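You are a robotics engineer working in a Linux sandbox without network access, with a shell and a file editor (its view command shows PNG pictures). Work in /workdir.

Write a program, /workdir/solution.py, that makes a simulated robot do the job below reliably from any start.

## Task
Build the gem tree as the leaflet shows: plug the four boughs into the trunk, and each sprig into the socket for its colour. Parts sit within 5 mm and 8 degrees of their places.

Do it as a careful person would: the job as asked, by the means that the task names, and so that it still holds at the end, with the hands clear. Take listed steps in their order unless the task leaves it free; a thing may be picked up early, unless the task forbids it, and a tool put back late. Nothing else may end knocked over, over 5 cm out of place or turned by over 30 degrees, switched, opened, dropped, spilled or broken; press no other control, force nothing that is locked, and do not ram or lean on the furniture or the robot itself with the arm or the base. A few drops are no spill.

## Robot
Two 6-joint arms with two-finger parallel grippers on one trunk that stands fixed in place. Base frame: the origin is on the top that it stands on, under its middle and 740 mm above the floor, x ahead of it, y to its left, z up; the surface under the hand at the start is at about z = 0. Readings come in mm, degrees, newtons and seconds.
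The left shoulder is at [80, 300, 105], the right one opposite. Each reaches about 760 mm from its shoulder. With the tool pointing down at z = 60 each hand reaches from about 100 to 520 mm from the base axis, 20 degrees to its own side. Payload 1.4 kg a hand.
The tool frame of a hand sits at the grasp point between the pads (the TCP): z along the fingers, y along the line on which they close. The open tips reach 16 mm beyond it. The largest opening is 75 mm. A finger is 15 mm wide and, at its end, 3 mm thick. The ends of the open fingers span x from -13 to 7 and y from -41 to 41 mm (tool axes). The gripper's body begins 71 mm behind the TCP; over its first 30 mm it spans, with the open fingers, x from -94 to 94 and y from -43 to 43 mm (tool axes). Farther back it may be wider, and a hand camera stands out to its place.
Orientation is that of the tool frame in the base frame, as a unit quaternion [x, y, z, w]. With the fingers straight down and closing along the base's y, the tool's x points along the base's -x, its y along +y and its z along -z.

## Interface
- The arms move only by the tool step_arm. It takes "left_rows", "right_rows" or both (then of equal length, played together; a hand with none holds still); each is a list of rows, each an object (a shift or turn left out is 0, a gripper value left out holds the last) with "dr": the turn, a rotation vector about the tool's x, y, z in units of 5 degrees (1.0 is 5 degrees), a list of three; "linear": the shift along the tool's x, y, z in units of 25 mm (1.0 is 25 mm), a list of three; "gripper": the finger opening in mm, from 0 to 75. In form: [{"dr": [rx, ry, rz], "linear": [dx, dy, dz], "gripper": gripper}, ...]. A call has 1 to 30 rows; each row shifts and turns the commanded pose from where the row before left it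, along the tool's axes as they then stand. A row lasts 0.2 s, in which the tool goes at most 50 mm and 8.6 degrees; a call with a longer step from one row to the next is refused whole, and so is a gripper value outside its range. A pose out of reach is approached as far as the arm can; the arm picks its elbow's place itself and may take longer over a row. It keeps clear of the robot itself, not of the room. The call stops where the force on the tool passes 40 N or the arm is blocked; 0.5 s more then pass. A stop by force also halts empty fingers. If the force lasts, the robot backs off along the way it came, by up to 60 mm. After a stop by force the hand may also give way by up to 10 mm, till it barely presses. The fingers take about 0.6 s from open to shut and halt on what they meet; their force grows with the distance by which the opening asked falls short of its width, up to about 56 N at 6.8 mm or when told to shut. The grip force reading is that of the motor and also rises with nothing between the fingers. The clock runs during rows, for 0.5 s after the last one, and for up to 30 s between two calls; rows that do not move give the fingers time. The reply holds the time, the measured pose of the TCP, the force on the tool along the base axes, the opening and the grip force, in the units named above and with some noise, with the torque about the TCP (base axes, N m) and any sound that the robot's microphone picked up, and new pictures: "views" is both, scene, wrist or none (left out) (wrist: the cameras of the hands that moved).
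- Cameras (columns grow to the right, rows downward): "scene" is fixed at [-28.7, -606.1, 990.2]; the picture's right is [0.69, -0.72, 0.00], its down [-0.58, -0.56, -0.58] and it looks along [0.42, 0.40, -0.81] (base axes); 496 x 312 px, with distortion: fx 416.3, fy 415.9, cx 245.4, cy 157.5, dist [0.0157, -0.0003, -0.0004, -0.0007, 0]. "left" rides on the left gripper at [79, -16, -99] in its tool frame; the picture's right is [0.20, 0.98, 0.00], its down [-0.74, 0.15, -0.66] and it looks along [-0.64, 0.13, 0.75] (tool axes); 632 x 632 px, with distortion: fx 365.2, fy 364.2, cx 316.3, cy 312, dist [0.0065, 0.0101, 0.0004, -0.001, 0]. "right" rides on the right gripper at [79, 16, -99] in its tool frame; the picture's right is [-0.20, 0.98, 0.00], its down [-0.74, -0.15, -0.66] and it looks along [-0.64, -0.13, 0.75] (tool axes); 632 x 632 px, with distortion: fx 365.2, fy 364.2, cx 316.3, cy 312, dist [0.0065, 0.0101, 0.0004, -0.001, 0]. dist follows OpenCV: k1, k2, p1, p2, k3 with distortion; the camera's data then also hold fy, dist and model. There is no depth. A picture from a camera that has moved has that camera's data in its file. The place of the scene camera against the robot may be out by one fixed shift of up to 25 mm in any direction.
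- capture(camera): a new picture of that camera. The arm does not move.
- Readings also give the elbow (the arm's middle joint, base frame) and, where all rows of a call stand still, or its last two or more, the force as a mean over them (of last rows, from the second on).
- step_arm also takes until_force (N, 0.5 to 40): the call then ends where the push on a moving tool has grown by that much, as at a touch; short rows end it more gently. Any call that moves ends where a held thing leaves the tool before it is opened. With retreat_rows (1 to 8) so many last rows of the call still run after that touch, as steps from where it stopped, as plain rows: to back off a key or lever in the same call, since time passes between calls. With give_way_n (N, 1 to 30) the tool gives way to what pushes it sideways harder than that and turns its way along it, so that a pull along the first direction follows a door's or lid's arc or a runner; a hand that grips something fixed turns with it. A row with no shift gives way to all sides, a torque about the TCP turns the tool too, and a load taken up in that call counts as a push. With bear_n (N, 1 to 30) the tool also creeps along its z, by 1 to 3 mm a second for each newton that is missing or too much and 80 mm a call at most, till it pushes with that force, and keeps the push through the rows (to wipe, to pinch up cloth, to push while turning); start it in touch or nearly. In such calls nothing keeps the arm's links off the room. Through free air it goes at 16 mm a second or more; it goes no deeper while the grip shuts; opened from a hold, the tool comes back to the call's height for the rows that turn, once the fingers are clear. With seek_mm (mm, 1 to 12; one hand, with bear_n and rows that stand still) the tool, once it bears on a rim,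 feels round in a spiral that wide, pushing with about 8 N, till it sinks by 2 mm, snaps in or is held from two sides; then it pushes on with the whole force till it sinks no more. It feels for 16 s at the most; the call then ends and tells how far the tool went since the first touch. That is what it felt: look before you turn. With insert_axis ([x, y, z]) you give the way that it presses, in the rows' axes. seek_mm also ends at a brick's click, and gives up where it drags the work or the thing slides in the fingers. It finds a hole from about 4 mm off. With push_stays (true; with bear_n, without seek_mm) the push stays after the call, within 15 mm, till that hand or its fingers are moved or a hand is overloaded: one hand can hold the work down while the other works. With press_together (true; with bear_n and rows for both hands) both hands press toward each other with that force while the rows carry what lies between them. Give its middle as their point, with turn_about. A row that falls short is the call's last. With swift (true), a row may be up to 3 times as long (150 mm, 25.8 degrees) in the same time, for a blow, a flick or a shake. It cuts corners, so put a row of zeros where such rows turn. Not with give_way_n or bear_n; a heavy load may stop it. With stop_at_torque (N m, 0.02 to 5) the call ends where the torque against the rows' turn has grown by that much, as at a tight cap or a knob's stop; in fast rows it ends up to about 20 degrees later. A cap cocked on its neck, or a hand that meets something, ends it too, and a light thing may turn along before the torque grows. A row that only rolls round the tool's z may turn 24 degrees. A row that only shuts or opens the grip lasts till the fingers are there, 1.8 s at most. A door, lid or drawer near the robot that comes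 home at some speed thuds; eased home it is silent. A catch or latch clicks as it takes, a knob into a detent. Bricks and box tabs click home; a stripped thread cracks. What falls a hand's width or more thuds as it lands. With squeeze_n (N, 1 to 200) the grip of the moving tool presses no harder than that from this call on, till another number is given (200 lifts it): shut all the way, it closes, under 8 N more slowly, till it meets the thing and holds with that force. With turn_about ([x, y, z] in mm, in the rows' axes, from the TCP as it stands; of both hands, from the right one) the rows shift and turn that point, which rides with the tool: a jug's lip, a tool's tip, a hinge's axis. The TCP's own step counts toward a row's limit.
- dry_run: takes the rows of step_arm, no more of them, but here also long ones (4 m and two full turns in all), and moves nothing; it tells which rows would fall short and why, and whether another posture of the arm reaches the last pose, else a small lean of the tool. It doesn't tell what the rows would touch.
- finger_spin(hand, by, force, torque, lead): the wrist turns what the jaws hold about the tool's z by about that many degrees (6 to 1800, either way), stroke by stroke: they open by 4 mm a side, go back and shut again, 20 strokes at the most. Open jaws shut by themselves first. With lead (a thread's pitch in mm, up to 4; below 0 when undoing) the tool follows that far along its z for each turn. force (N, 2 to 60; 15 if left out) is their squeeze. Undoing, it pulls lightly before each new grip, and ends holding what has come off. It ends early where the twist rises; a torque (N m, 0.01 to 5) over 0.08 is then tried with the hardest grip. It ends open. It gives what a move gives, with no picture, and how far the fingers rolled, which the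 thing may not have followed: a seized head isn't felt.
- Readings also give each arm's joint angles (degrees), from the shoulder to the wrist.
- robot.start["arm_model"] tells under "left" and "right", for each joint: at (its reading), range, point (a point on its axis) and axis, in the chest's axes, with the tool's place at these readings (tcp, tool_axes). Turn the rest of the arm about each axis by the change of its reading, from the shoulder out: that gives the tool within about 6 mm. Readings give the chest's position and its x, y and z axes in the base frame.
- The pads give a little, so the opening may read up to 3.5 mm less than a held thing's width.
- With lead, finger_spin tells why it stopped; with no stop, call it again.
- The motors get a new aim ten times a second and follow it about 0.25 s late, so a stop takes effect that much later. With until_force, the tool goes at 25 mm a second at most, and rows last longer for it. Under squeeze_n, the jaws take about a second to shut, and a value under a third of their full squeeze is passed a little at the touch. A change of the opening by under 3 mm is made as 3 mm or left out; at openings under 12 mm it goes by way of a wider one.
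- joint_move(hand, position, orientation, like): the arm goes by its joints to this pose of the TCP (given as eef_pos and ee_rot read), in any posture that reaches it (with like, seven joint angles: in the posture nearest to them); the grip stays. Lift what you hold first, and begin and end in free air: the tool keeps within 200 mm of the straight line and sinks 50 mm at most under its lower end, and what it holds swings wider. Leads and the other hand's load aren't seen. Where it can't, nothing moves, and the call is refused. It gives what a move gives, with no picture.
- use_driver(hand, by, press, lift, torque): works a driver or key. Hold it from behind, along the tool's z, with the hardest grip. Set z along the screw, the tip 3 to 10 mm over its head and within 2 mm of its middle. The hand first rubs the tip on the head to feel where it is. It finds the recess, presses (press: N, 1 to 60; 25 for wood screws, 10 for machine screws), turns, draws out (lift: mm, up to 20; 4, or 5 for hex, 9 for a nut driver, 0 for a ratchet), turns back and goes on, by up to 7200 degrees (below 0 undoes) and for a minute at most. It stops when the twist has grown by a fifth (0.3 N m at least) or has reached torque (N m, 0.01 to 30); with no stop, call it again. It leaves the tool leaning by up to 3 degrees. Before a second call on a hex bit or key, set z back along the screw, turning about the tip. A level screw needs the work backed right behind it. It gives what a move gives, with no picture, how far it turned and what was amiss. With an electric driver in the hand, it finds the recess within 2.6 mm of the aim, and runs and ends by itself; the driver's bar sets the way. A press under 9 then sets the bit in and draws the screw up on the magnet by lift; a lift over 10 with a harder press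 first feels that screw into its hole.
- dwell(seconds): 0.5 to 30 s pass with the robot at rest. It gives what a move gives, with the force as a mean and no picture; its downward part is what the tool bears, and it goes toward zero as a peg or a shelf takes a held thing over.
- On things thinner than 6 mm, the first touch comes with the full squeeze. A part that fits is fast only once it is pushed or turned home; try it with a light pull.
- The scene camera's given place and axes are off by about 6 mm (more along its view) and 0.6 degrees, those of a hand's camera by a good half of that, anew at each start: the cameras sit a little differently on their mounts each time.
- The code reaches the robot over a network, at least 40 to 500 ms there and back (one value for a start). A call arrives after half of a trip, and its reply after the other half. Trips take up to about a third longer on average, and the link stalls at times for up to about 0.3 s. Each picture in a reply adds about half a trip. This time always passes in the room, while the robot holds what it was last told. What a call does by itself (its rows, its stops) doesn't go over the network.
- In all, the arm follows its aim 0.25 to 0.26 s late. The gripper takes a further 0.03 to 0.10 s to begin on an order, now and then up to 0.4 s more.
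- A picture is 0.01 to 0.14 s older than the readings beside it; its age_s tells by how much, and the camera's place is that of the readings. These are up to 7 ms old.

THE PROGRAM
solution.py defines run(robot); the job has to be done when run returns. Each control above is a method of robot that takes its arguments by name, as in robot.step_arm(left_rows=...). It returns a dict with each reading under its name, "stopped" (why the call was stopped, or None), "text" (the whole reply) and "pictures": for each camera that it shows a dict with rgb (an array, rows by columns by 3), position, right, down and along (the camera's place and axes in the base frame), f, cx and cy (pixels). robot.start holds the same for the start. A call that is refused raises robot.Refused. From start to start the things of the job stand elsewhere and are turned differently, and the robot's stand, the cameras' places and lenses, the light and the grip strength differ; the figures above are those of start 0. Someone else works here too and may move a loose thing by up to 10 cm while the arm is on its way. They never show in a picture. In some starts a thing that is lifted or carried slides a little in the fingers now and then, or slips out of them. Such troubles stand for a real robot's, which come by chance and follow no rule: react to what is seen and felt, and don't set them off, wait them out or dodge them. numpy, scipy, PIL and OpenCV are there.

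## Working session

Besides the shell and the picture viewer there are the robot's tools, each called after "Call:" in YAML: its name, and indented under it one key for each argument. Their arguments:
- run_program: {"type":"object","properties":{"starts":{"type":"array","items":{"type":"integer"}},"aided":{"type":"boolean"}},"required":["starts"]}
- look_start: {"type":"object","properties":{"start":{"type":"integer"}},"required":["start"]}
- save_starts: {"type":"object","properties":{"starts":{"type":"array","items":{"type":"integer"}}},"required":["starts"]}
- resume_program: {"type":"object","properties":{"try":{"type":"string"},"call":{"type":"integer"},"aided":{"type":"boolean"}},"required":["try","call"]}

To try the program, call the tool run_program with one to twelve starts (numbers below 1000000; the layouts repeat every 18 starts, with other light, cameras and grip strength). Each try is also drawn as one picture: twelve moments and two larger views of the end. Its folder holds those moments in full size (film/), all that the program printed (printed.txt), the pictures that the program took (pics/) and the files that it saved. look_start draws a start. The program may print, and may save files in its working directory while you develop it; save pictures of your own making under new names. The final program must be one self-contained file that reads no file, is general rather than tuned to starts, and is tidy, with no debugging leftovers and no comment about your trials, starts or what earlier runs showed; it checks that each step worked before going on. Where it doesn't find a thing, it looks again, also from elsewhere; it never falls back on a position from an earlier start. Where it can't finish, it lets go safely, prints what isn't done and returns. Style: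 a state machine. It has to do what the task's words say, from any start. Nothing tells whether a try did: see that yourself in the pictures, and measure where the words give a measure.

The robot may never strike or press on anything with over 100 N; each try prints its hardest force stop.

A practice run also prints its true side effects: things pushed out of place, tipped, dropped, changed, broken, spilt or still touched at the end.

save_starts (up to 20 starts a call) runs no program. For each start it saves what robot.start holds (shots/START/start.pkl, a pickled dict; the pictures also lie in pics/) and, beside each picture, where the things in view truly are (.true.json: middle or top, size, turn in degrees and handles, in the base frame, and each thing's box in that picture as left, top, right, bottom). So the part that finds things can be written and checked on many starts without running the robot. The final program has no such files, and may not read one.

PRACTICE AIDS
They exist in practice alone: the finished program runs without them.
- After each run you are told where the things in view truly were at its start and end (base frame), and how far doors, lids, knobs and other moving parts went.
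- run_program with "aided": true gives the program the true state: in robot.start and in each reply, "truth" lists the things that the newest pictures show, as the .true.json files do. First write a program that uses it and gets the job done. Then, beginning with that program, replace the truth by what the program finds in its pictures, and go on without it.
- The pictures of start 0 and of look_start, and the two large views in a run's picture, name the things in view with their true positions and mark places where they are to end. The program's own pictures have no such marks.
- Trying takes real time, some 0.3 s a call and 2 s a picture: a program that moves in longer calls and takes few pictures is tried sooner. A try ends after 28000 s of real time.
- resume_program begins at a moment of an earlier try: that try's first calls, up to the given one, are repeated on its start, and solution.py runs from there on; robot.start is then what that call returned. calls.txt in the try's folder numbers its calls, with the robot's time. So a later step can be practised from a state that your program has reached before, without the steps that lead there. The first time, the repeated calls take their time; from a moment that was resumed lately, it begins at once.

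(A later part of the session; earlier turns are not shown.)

View /workdir/v/scenes0.png

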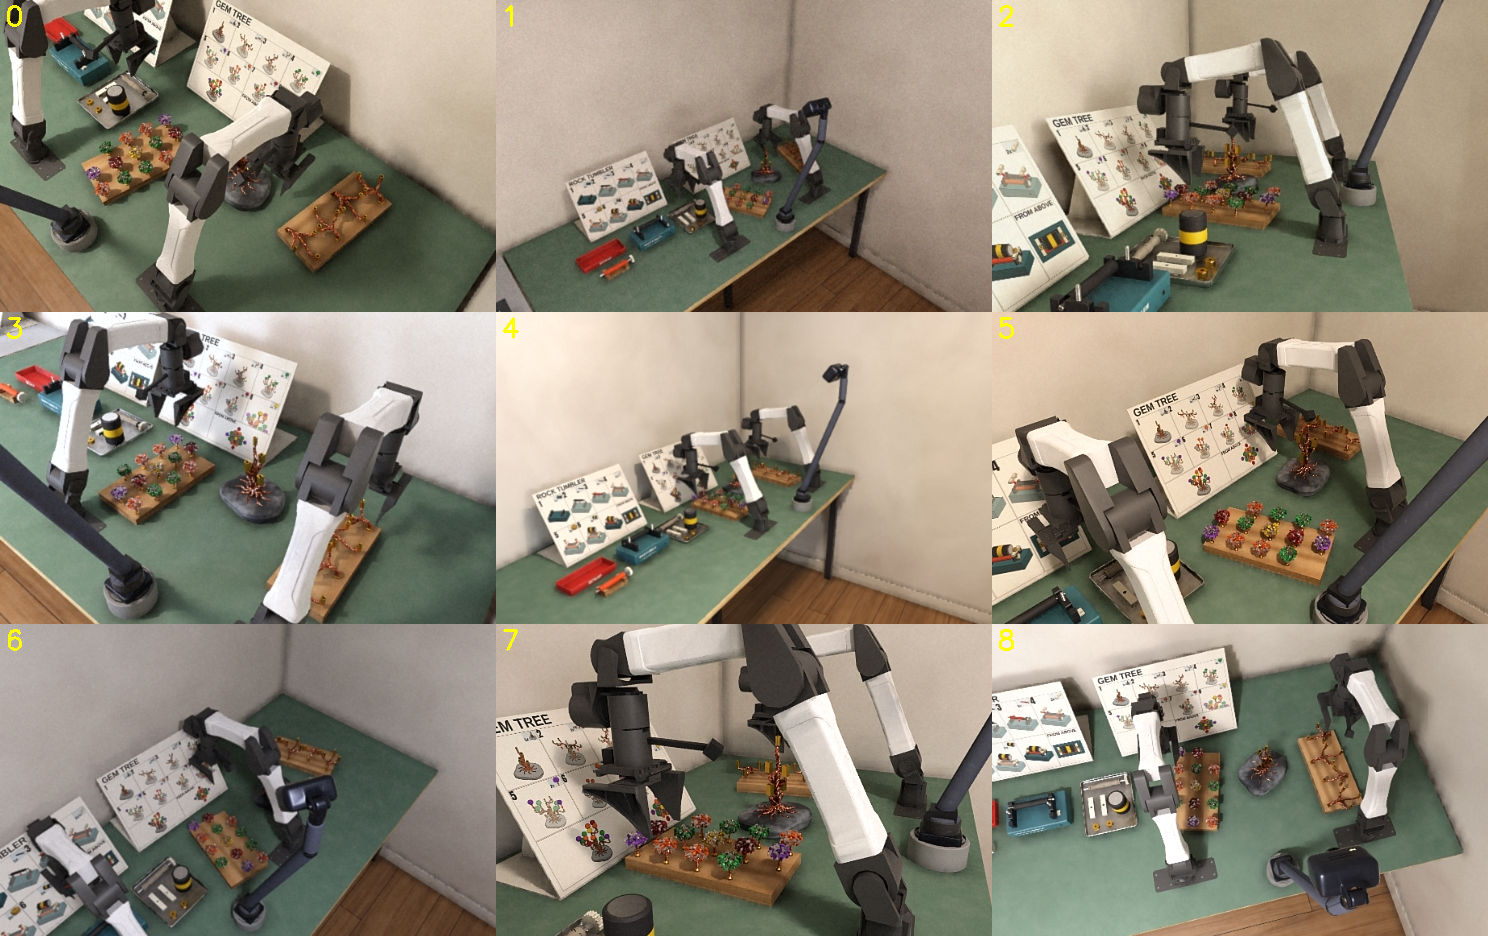

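View /workdir/v/scenes1.png

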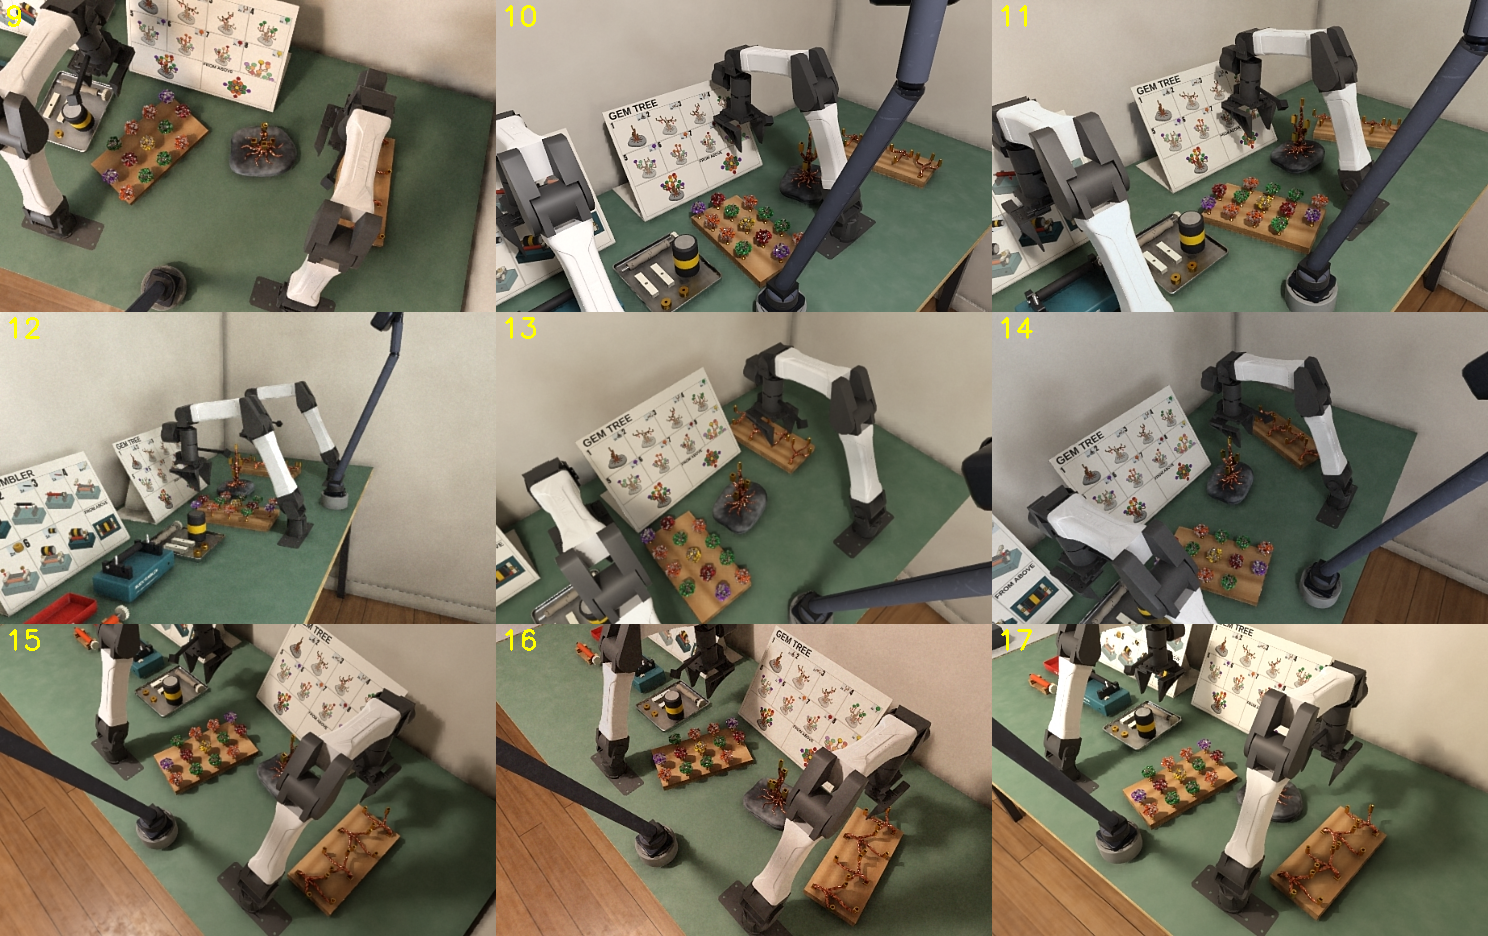

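View /workdir/v/rights.png

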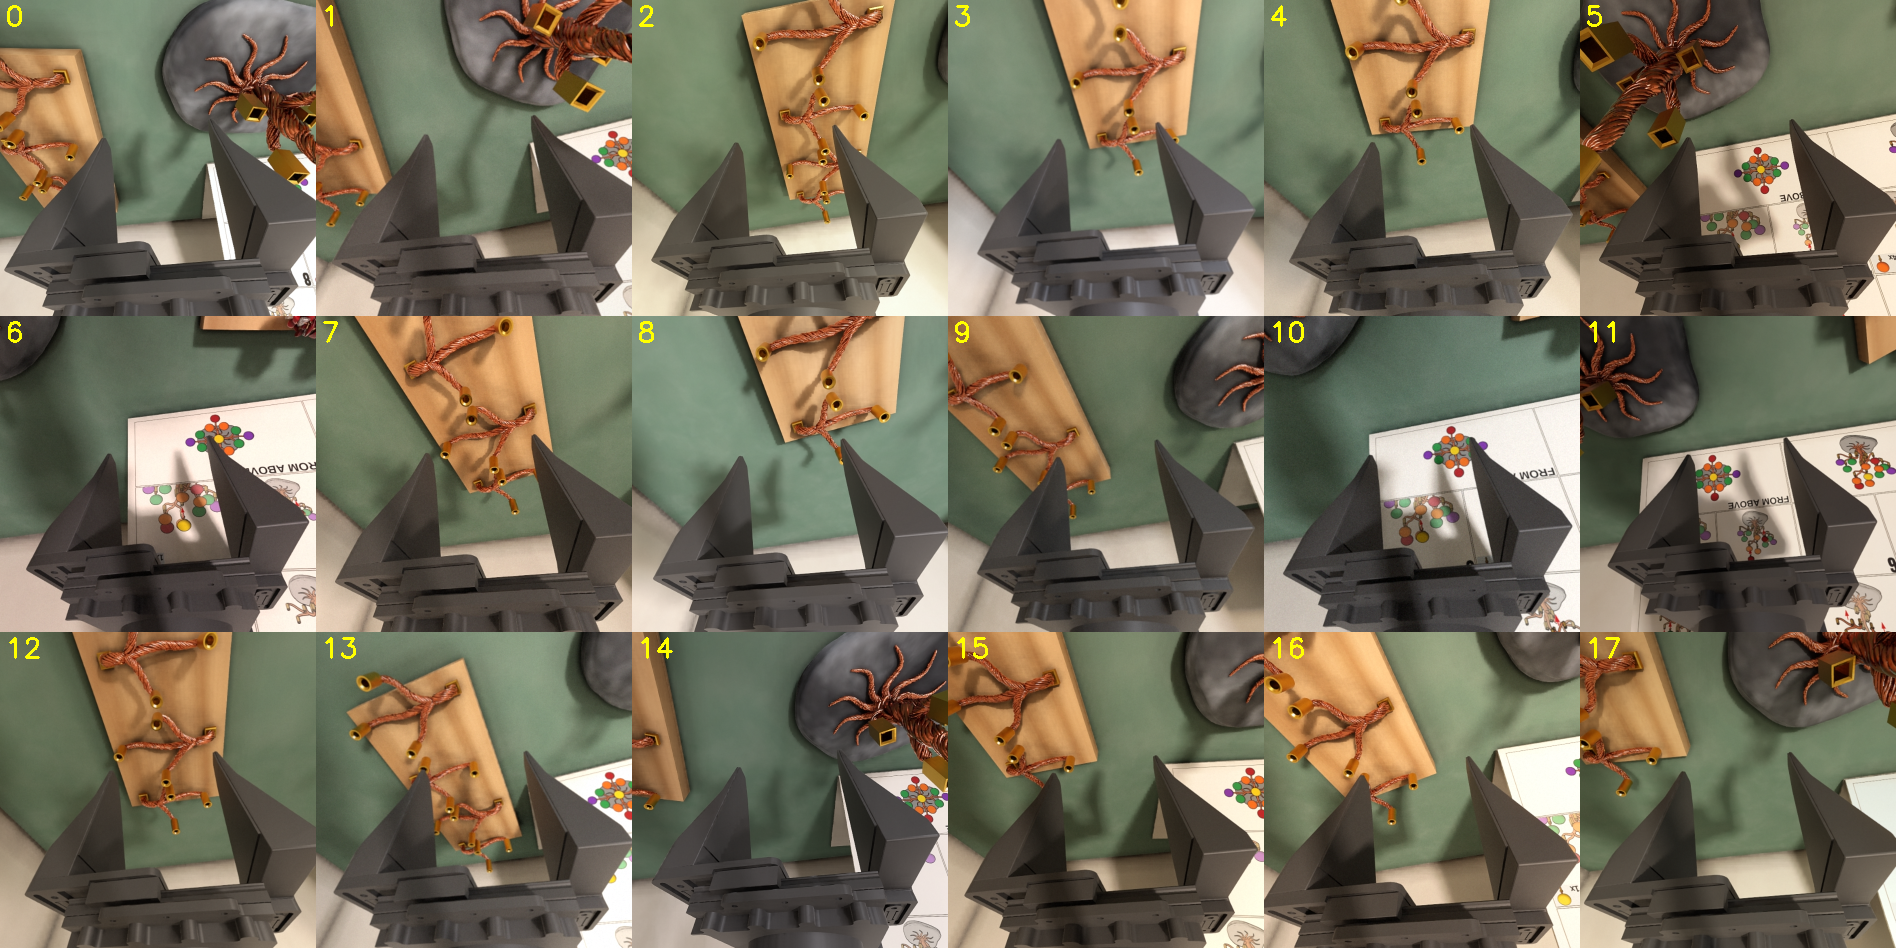

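```bash
cd /workdir; python3 -c "
import cv2,numpy as np
a=[cv2.imread(f'shots/{i}/pics/000_right.png') for i in (5,11,13,7)]
cv2.imwrite('v/a.png',np.vstack([np.hstack(a[:2]),np.hstack(a[2:])]))
"
```

```text
(no output)
```

View /workdir/v/a.png

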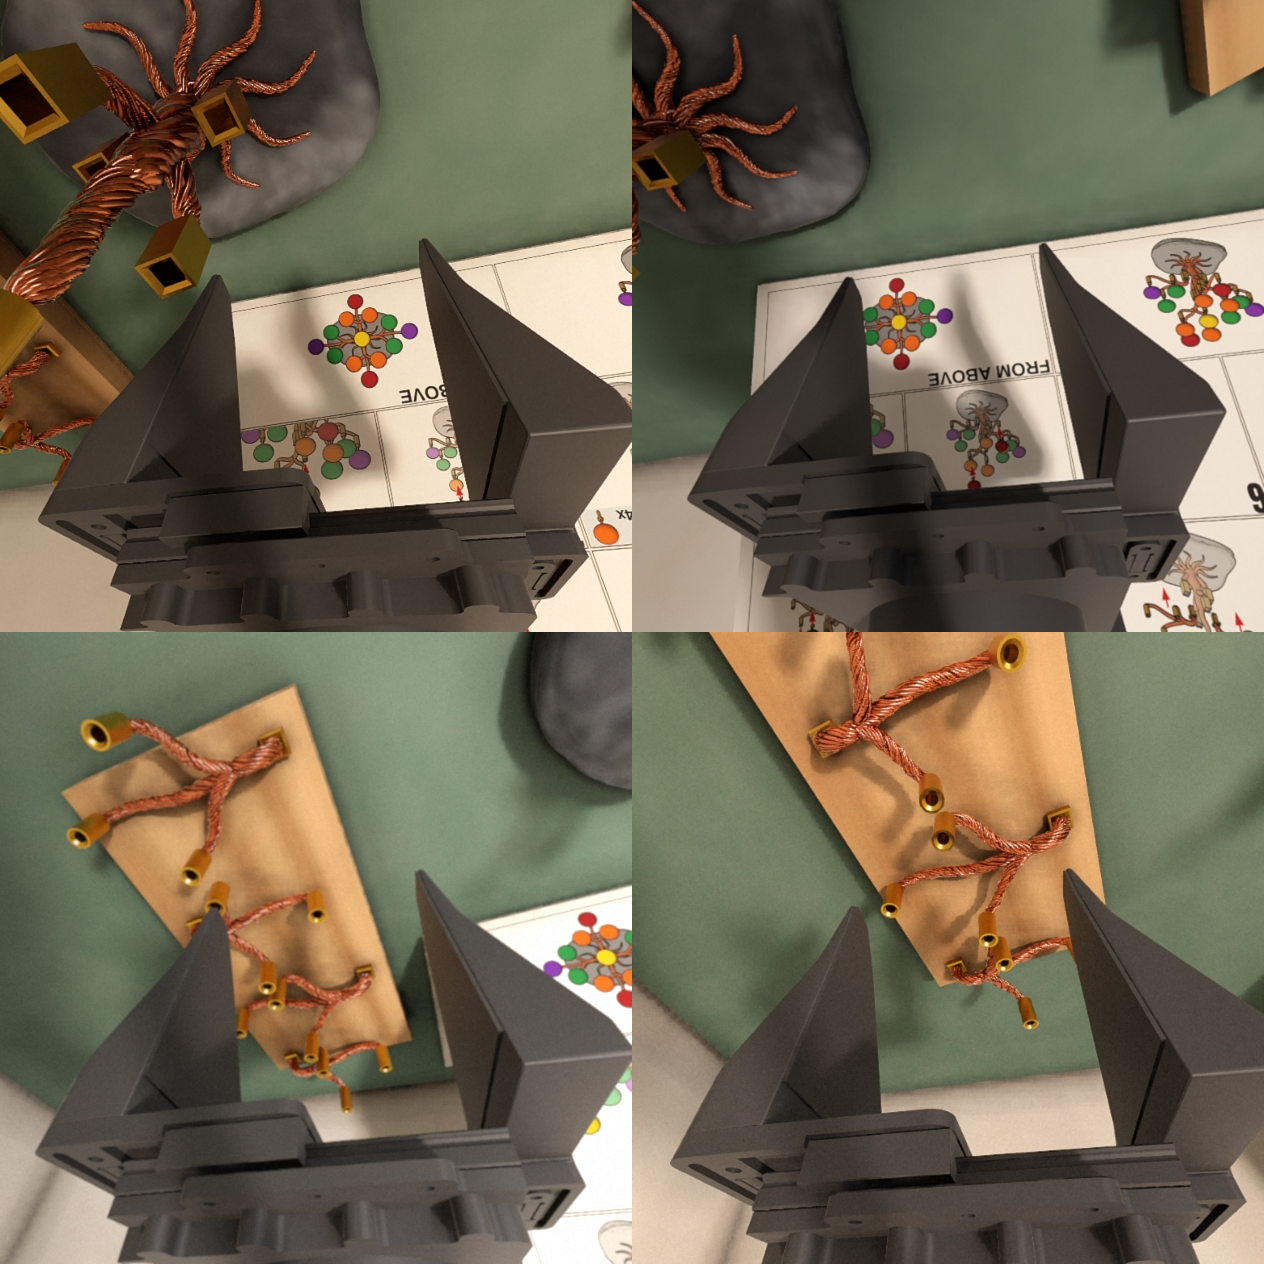

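View /workdir/v/lefts.png

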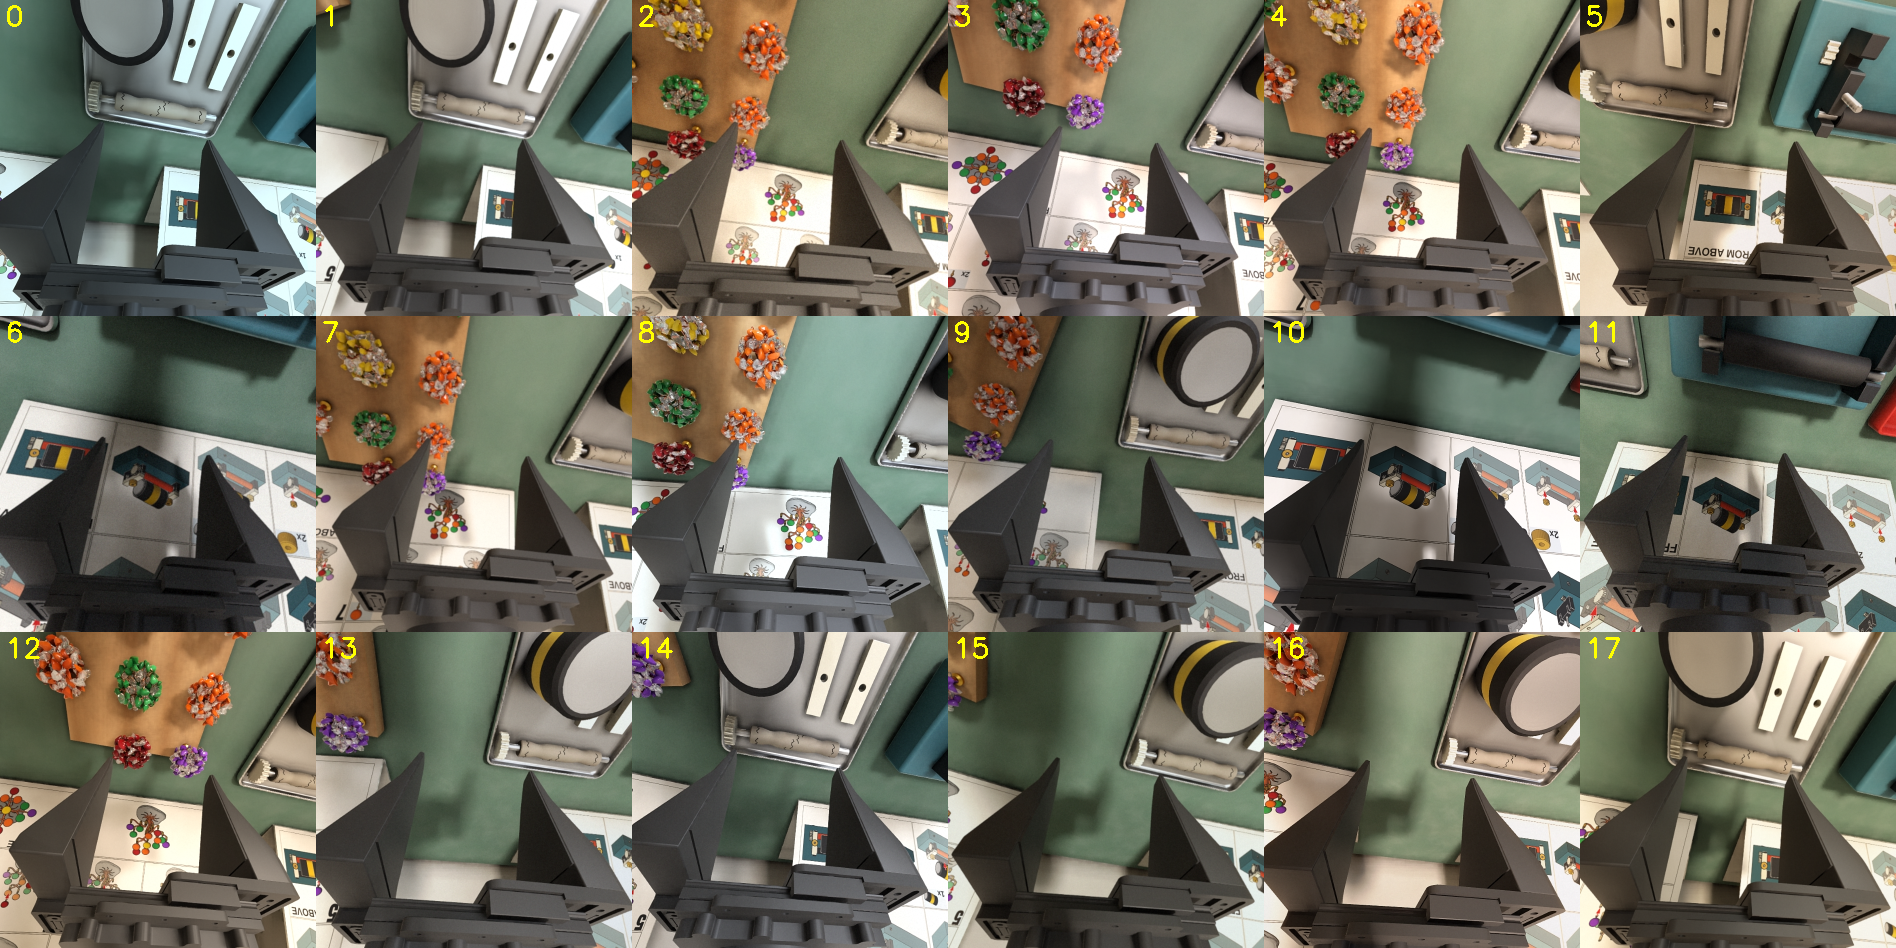

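```bash
cd /workdir; cat > chk.py <<'E'
import pickle,numpy as np
from scipy.spatial.transform import Rotation as Rot
np.set_printoptions(precision=2,suppress=True,linewidth=160)
for i in range(18):
    s=pickle.load(open(f'shots/{i}/start.pkl','rb'))
    for h in ('left','right'):
        R=Rot.from_quat(s[h+'_ee_rot']).as_matrix();p=np.array(s[h+'_eef_pos']);c=s['pictures'][h]
        Rc=np.array([c['right'],c['down'],c['along']]).T
        m=s['arm_model'][h]
        # zero configuration
        P=np.array(m['point']);A=np.array(m['axis']);q=np.radians(m['at']);T=np.array(m['tcp']);TA=np.array(m['tool_axes']).T
        for j in range(6,-1,-1):
            if j==2: continue
            r=Rot.from_rotvec(-q[j]*A[j]/np.linalg.norm(A[j])).as_matrix()
            P[j+1:]=(P[j+1:]-P[j])@r.T+P[j];A[j+1:]=A[j+1:]@r.T;T=r@(T-P[j])+P[j];TA=r@TA
        if i<2: print(P,A,T,TA)
        print(i,h,R.T@(c['position']-p),Rot.from_matrix(R.T@Rc).as_rotvec(degrees=True),T,s['chest position'])
E
python3 chk.py
```

```text
[[ 60.   300.   -40.9 ]
 [ 80.   299.95   0.  ]
 [ 80.   299.95   0.  ]
 [ 79.99 299.98 264.02]
 [ 19.95 299.97 508.99]
 [-19.6  300.06 583.  ]
 [ 19.94 264.76 582.91]] [[ 0.  0. -1.]
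 [-0.  1.  0.]
 [ 0.  0.  0.]
 [-0.  1.  0.]
 [-0.  1. -0.]
 [-1. -0. -0.]
 [-0.  1.  0.]] [ 63.92 133.8  582.9 ] [[ 1.  0.  0.]
 [ 0.  0. -1.]
 [-0.  1. -0.]]
0 left [  80.54  -16.55 -100.7 ] [-34.43 -27.91  74.73] [ 63.92 133.8  582.9 ] [-0.0, 0.1, 105.1]
[[  60.   -300.    -40.9 ]
 [  80.   -299.96    0.  ]
 [  80.   -299.96    0.  ]
 [  79.99 -299.96  264.07]
 [  20.07 -299.97  509.06]
 [ -19.45 -299.97  583.02]
 [  20.11 -264.68  582.99]] [[ 0.  0.  1.]
 [ 0.  1.  0.]
 [ 0.  0.  0.]
 [ 0.  1.  0.]
 [ 0.  1. -0.]
 [ 1. -0. -0.]
 [-0.  1. -0.]] [  64.08 -133.64  583.04] [[ 1. -0. -0.]
 [-0. -0.  1.]
 [-0. -1. -0.]]
0 right [  78.76   15.99 -100.14] [-29.59 -36.24  96.83] [  64.08 -133.64  583.04] [-0.0, 0.1, 105.1]
[[ 60.   300.   -40.9 ]
 [ 80.   299.99   0.  ]
 [ 80.   299.99   0.  ]
 [ 80.03 299.96 264.06]
 [ 20.06 299.97 509.  ]
 [-19.43 300.04 582.98]
 [ 20.09 264.71 582.96]] [[ 0.  0. -1.]
 [ 0.  1.  0.]
 [ 0.  0.  0.]
 [ 0.  1. -0.]
 [ 0.  1. -0.]
 [-1. -0.  0.]
 [ 0.  1. -0.]] [ 64.07 133.72 582.91] [[ 1.  0. -0.]
 [-0.  0. -1.]
 [-0.  1.  0.]]
1 left [  78.81  -17.51 -100.41] [-34.38 -27.95  74.7 ] [ 64.07 133.72 582.91] [0.0, -0.1, 105.1]
[[  60.   -300.    -40.9 ]
 [  80.   -299.97    0.  ]
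 [  80.   -299.97    0.  ]
 [  79.97 -299.96  264.  ]
 [  19.93 -299.97  508.98]
 [ -19.59 -300.02  582.95]
 [  19.92 -264.69  582.95]] [[ 0.  0.  1.]
 [-0.  1.  0.]
 [ 0.  0.  0.]
 [-0.  1.  0.]
 [-0.  1. -0.]
 [ 1.  0.  0.]
 [-0.  1.  0.]] [  63.93 -133.71  582.96] [[ 1.  0. -0.]
 [ 0.  0.  1.]
 [ 0. -1.  0.]]
1 right [ 78.67  16.36 -99.95] [-29.58 -36.23  96.8 ] [  63.93 -133.71  582.96] [0.0, -0.1, 105.1]
2 left [  79.87  -17.15 -100.31] [-34.26 -28.    74.56] [ 64.08 133.72 583.1 ] [-0.0, 0.1, 104.9]
2 right [ 78.63  16.21 -99.71] [-29.47 -36.27  96.71] [  63.97 -133.65  582.99] [-0.0, 0.1, 104.9]
3 left [ 78.7  -17.   -99.43] [-34.32 -28.07  74.59] [ 64.07 133.66 583.1 ] [-0.0, 0.0, 104.9]
3 right [ 78.78  16.49 -99.87] [-29.49 -36.32  96.79] [  63.77 -133.75  582.99] [-0.0, 0.0, 104.9]
4 left [  79.93  -15.24 -100.29] [-34.36 -27.95  74.76] [ 63.91 133.69 583.16] [0.0, -0.2, 105.1]
4 right [ 79.41  16.1  -99.56] [-29.49 -36.24  96.84] [  63.95 -133.72  583.02] [0.0, -0.2, 105.1]
5 left [  78.04  -17.35 -100.44] [-34.31 -28.    74.89] [ 64.03 133.67 583.08] [-0.2, -0.1, 105.0]
5 right [ 78.67  16.69 -99.81] [-29.39 -36.42  97.01] [  63.95 -133.66  583.06] [-0.2, -0.1, 105.0]
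6 left [  78.74  -14.95 -100.46] [-34.38 -28.01  74.77] [ 64.01 133.67 582.96] [0.3, -0.0, 105.0]
6 right [ 79.43  16.14 -99.6 ] [-29.64 -36.37  96.8 ] [  64.09 -133.78  582.97] [0.3, -0.0, 105.0]
7 left [  78.3   -17.31 -100.45] [-34.32 -28.05  74.68] [ 63.9  133.62 583.06] [0.0, -0.1, 105.1]
7 right [ 79.04  16.55 -99.74] [-29.61 -36.28  96.84] [  64.08 -133.72  583.14] [0.0, -0.1, 105.1]
8 left [  78.03  -15.75 -100.45] [-34.31 -27.97  74.67] [ 64.02 133.74 582.99] [0.0, 0.2, 105.0]
8 right [  79.16   16.56 -100.  ] [-29.59 -36.11  96.77] [  63.81 -133.63  583.02] [0.0, 0.2, 105.0]
9 left [  80.01  -15.81 -100.6 ] [-34.39 -27.91  74.73] [ 64.   133.75 583.02] [-0.2, 0.1, 105.0]
9 right [ 79.04  15.95 -99.72] [-29.49 -36.28  96.83] [  64.05 -133.81  583.04] [-0.2, 0.1, 105.0]
10 left [  79.37  -16.69 -100.09] [-34.32 -27.94  74.81] [ 63.93 133.73 583.09] [-0.1, -0.1, 105.1]
10 right [ 78.77  16.36 -99.71] [-29.48 -36.18  96.92] [  63.96 -133.69  583.11] [-0.1, -0.1, 105.1]
11 left [  79.5   -15.2  -100.31] [-34.44 -28.05  74.74] [ 64.01 133.7  582.96] [-0.0, -0.1, 104.8]
11 right [ 79.34  16.25 -99.62] [-29.43 -36.39  96.84] [  63.91 -133.81  583.  ] [-0.0, -0.1, 104.8]
12 left [  78.47  -17.56 -100.48] [-34.15 -27.94  74.64] [ 64.03 133.72 582.95] [0.1, -0.1, 105.0]
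12 right [ 78.71  16.2  -99.97] [-29.45 -36.18  96.76] [  63.99 -133.64  583.03] [0.1, -0.1, 105.0]
13 left [  79.94  -17.55 -100.68] [-34.11 -27.86  74.73] [ 64.06 133.75 583.05] [0.0, -0.0, 105.1]
13 right [  78.64   15.95 -100.01] [-29.39 -36.13  96.9 ] [  63.91 -133.7   583.14] [0.0, -0.0, 105.1]
14 left [  79.51  -15.01 -100.81] [-34.27 -27.94  74.67] [ 63.93 133.75 582.99] [0.0, -0.1, 105.2]
14 right [  79.77   15.89 -100.03] [-29.47 -36.23  96.74] [  63.98 -133.67  582.97] [0.0, -0.1, 105.2]
15 left [  79.37  -15.06 -100.44] [-34.25 -28.09  74.65] [ 63.91 133.71 583.04] [0.0, 0.1, 104.9]
15 right [  79.32   15.61 -100.14] [-29.64 -36.37  96.78] [  63.96 -133.72  583.07] [0.0, 0.1, 104.9]
16 left [  77.71  -15.71 -100.44] [-34.25 -27.89  74.67] [ 63.94 133.68 583.11] [0.2, -0.1, 105.0]
16 right [  79.45   16.95 -100.19] [-29.37 -36.12  96.84] [  63.92 -133.7   583.16] [0.2, -0.1, 105.0]
17 left [  79.84  -17.15 -100.35] [-34.24 -27.99  74.69] [ 63.9  133.69 583.02] [-0.1, 0.0, 105.1]
17 right [ 78.87  16.25 -99.98] [-29.35 -36.28  96.79] [  63.88 -133.66  583.17] [-0.1, 0.0, 105.1]
```

```bash
cd /workdir; mkdir -p dev; cat > dev/kin.py <<'E'
import numpy as np
from scipy.spatial.transform import Rotation as Rot
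np.set_printoptions(precision=2,suppress=True,linewidth=170)
def rx(a): return Rot.from_rotvec([a,0,0],degrees=True).as_matrix()
def ry(a): return Rot.from_rotvec([0,a,0],degrees=True).as_matrix()
def rz(a): return Rot.from_rotvec([0,0,a],degrees=True).as_matrix()
M=np.diag([1.,-1,1])
LO=np.array([-148,-88,2,-88,2,-118.]);HI=np.array([173,118,175,88,178,118.])
def pose(R,p):
    T=np.eye(4);T[:3,:3]=R;T[:3,3]=p;return T
def fk(h,q):
    A=rz(q[0]);p=np.array([60,-300,105.])+A@[20,0,0]
    p=p+A@ry(q[1])@[0,0,264];p=p+A@ry(q[1]+q[2])@[-60,0,245]
    B=A@ry(q[1]+q[2]+q[3]);p=p+B@[0,0,74]
    R=B@rx(q[4]-90)@rz(q[5]);p=p+R@[44,0,166.3]
    return pose(R,p) if h=='right' else pose(M@R@M,M@p)
def ik(h,T):
    R,p=T[:3,:3],T[:3,3]
    if h=='left':R,p=M@R@M,M@p
    W=p-R@[44,0,166.3]-[60,-300,105.]
    q1=np.degrees(np.arctan2(W[1],W[0]));S=rz(-q1)@R
    q5=90-np.degrees(np.arcsin(np.clip(S[1,2],-1,1)));pt=np.arctan2(S[0,2],S[2,2])%(2*np.pi);q6=np.degrees(np.arctan2(S[1,0],S[1,1]))
    r=np.hypot(W[0],W[1])-20-74*np.sin(pt);z=W[2]-74*np.cos(pt)
    L=np.hypot(60,245);c=(r*r+z*z-264**2-L*L)/(2*264*L)
    if abs(c)>1:return None
    e=np.arccos(c);q2=np.degrees(np.arctan2(r,z)-np.arctan2(L*np.sin(e),264+L*c));q3=np.degrees(e+np.arctan2(60,245))
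    q=np.array([q1,q2,q3,np.degrees(pt)-q2-q3,q5,q6])
    return q if (q>LO).all() and (q<HI).all() else None
def tool(p,az=0,tilt=0,roll=0):
    return pose(rz(az)@ry(180-tilt)@rz(roll),p)
def meas(r,h): return pose(Rot.from_quat(r[h+'_ee_rot']).as_matrix(),r[h+'_eef_pos'])
def joints(r,h): return np.delete(r[h+'_joint angles'],2)
def rv(R): return Rot.from_matrix(R[:3,:3]).as_rotvec(degrees=True)
def rvm(v): return Rot.from_rotvec(v,degrees=True).as_matrix()
inv=np.linalg.inv
CAM={'right':pose(rvm([-29.5,-36.27,96.8]),[79,16,-100]),'left':pose(rvm([-34.3,-27.96,74.7]),[79,-16,-100])}
def row(A,B,g=None):
    D=inv(A)@B;r={'dr':list(rv(D)/5),'linear':list(D[:3,3]/25)}
    if g is not None:r['gripper']=g
    return r
def look(h,eye,at,roll=0):
    """tool pose so that the camera at eye looks at `at`; picture 'down' is about world up"""
    eye=np.array(eye,float);a=np.array(at,float)-eye;a/=np.linalg.norm(a)
    d=np.array([0,0,1.])-a*a[2];d/=np.linalg.norm(d);r=np.cross(d,a)
    return pose(np.array([r,d,a]).T@rz(roll),eye)@inv(CAM[h])
E
cat > dev/e1.py <<'E'
def run(robot):
    r=robot.start
    def show(r,h='right'):
        T=meas(r,h);print(round(r['t'],2),r['stopped'],T[:3,3],rv(inv(tool([0,0,0]))@T),np.array(r[h+'_force']),joints(r,h),'fk err',fk(h,joints(r,h))[:3,3]-T[:3,3])
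    show(r)
    for k in range(3):
        r=robot.step_arm(right_rows=[{}]);show(r)
    print(r['text'])
    for d in (-1,-1,1,1,-.1,-.1,-.1,-.1,-.1,-.04,-.04,-.04,.04,.04,.04,.04,.04,.04,.04):
        r=robot.step_arm(right_rows=[{'linear':[0,0,d]}]);print(d*25,end=' ');show(r)
    for d in (.04,)*8+(-.04,)*8:
        r=robot.step_arm(right_rows=[{'linear':[0,d,0]}]);print(d*25,end=' ');show(r)
    for d in (.04,)*8+(-.04,)*8:
        r=robot.step_arm(right_rows=[{'linear':[d,0,0]}]);print(d*25,end=' ');show(r)
    r=robot.dwell(seconds=3);show(r)
    print(robot.dry_run(right_rows=[{'linear':[0,0,-8]}])['text'])
    import os
    print(os.getcwd(),os.listdir('.'),os.path.exists('/workdir/dev/kin.py'),os.cpu_count(),dir(robot))
    r=robot.capture(camera='right');print(r['text'],r.keys())
    print(robot.start.get('truth'))
E
cat dev/kin.py dev/e1.py > solution.py
```

```text
(no output)
```

Call:
run_program:
  starts: [12]
  aided: true

```text
start 12: the program ran to its end; ended at 47 s after 57 calls; force stops 0; side effects: none; picture: runs/003_start12/film.png
truly, at the start (base frame, mm): copper trunk on its stone middle [401.0, 10.0, 100.0], turned -91.0 degrees; long copper bough middle [247.0, -283.0, 36.0], turned -93.0 degrees; long copper bough middle [410.0, -290.0, 36.0], turned -93.0 degrees; short copper bough middle [328.0, -289.0, 37.0], turned 87.0 degrees; short copper bough middle [492.0, -296.0, 37.0], turned 87.0 degrees; yellow citrine sprig middle [291.0, 259.0, 36.0], turned -87.0 degrees; purple amethyst sprig middle [169.0, 252.0, 36.0], turned -87.0 degrees; green aventurine sprig middle [352.0, 263.0, 36.0], turned -87.0 degrees; green aventurine sprig middle [234.0, 196.0, 36.0], turned -87.0 degrees; purple amethyst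 sprig middle [409.0, 327.0, 36.0], turned -87.0 degrees; green aventurine sprig middle [227.0, 316.0, 36.0], turned -87.0 degrees; green aventurine sprig middle [295.0, 200.0, 36.0], turned -87.0 degrees; red garnet sprig middle [413.0, 267.0, 36.0], turned -87.0 degrees; orange carnelian sprig middle [173.0, 192.0, 36.0], turned -87.0 degrees; orange carnelian sprig middle [348.0, 323.0, 36.0], turned -87.0 degrees; red garnet sprig middle [230.0, 256.0, 36.0], turned -87.0 degrees
truly, at the end (base frame, mm): copper trunk on its stone middle [401.0, 10.0, 100.0], turned -91.0 degrees; long copper bough middle [247.0, -283.0, 36.0], turned -93.0 degrees; long copper bough middle [410.0, -290.0, 36.0], turned -93.0 degrees; short copper bough middle [328.0, -289.0, 37.0], turned 87.0 degrees; short copper bough middle [492.0, -296.0, 37.0], turned 87.0 degrees; yellow citrine sprig middle [291.0, 259.0, 36.0], turned -87.0 degrees; purple amethyst sprig middle [169.0, 252.0, 36.0], turned -87.0 degrees; green aventurine sprig middle [352.0, 263.0, 36.0], turned -87.0 degrees; green aventurine sprig middle [234.0, 196.0, 36.0], turned -87.0 degrees; purple amethyst sprig middle [409.0, 327.0, 36.0], turned -87.0 degrees; green aventurine sprig middle [227.0, 316.0, 36.0], turned -87.0 degrees; green aventurine sprig middle [295.0, 200.0, 36.0], turned -87.0 degrees; red garnet sprig middle [413.0, 267.0, 36.0], turned -87.0 degrees; orange carnelian sprig middle [173.0, 192.0, 36.0], turned -87.0 degrees; orange carnelian sprig middle [348.0, 323.0, 36.0], turned -87.0 degrees; red garnet sprig middle [230.0, 256.0, 36.0], turned -87.0 degrees
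attributes__', '__str__', '__subclasshook__', '__weakref__', '_answer', '_n', 'start']
taken dict_keys(['stopped', 'text', 'taken', 'truth', 'pictures'])
[{'name': 'copper trunk on its stone', 'centre': [401.0, 10.0, 100.0], 'size': [177.0, 139.0, 200.0], 'yaw': -91.0, 'tilt': 0, 'foot_top_z': [0.0, 200.0]}, {'name': 'long copper bough', 'centre': [247.0, -283.0, 36.0], 'size': [111.0, 74.0, 66.0], 'yaw': -93.0, 'tilt': 3, 'foot_top_z': [0.0, 72.0]}, {'name': 'long copper bough', 'centre': [410.0, -290.0, 36.0], 'size': [111.0, 74.0, 66.0], 'yaw': -93.0, 'tilt': 3, 'foot_top_z': [0.0, 72.0]}, {'name': 'short copper bough', 'centre': [328.0, -289.0, 37.0], 'size': [94.0, 72.0, 68.0], 'yaw': 87.0, 'tilt': 3, 'foot_top_z': [0.0, 74.0]}, {'name': 'short copper bough', 'centre': [492.0, -296.0, 37.0], 'size': [94.0, 72.0, 68.0], 'yaw': 87.0, 'tilt': 3, 'foot_top_z': [0.0, 74.0]}, {'name': 'yellow citrine sprig', 'centre': [291.0, 259.0, 36.0], 'size': [42.0, 42.0, 62.0], 'yaw': -87.0, 'tilt': 0, 'foot_top_z': [5.0, 67.0]}, {'name': 'purple amethyst sprig', 'centre': [169.0, 252.0, 36.0], 'size': [42.0, 42.0, 62.0], 'yaw': -87.0, 'tilt': 0, 'foot_top_z': [5.0, 67.0]}, {'name': 'green aventurine sprig', 'centre': [352.0, 263.0, 36.0], 'size': [42.0, 42.0, 62.0], 'yaw': -87.0, 'tilt': 0, 'foot_top_z': [5.0, 67.0]}, {'name': 'green aventurine sprig', 'centre': [234.0, 196.0, 36.0], 'size': [42.0, 42.0, 62.0], 'yaw': -87.0, 'tilt': 0, 'foot_top_z': [5.0, 67.0]}, {'name': 'purple amethyst sprig', 'centre': [409.0, 327.0, 36.0], 'size': [42.0, 42.0, 62.0], 'yaw': -87.0, 'tilt': 0, 'foot_top_z': [5.0, 67.0]}, {'name': 'green aventurine sprig', 'centre': [227.0, 316.0, 36.0], 'size': [42.0, 42.0, 62.0], 'yaw': -87.0, 'tilt': 0, 'foot_top_z': [5.0, 67.0]}, {'name': 'green aventurine sprig',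 'centre': [295.0, 200.0, 36.0], 'size': [42.0, 42.0, 62.0], 'yaw': -87.0, 'tilt': 0, 'foot_top_z': [5.0, 67.0]}, {'name': 'red garnet sprig', 'centre': [413.0, 267.0, 36.0], 'size': [42.0, 42.0, 62.0], 'yaw': -87.0, 'tilt': 0, 'foot_top_z': [5.0, 67.0]}, {'name': 'orange carnelian sprig', 'centre': [173.0, 192.0, 36.0], 'size': [42.0, 42.0, 62.0], 'yaw': -87.0, 'tilt': 0, 'foot_top_z': [5.0, 67.0]}, {'name': 'orange carnelian sprig', 'centre': [348.0, 323.0, 36.0], 'size': [42.0, 42.0, 62.0], 'yaw': -87.0, 'tilt': 0, 'foot_top_z': [5.0, 67.0]}, {'name': 'red garnet sprig', 'centre': [230.0, 256.0, 36.0], 'size': [42.0, 42.0, 62.0], 'yaw': -87.0, 'tilt': 0, 'foot_top_z': [5.0, 67.0]}]
```

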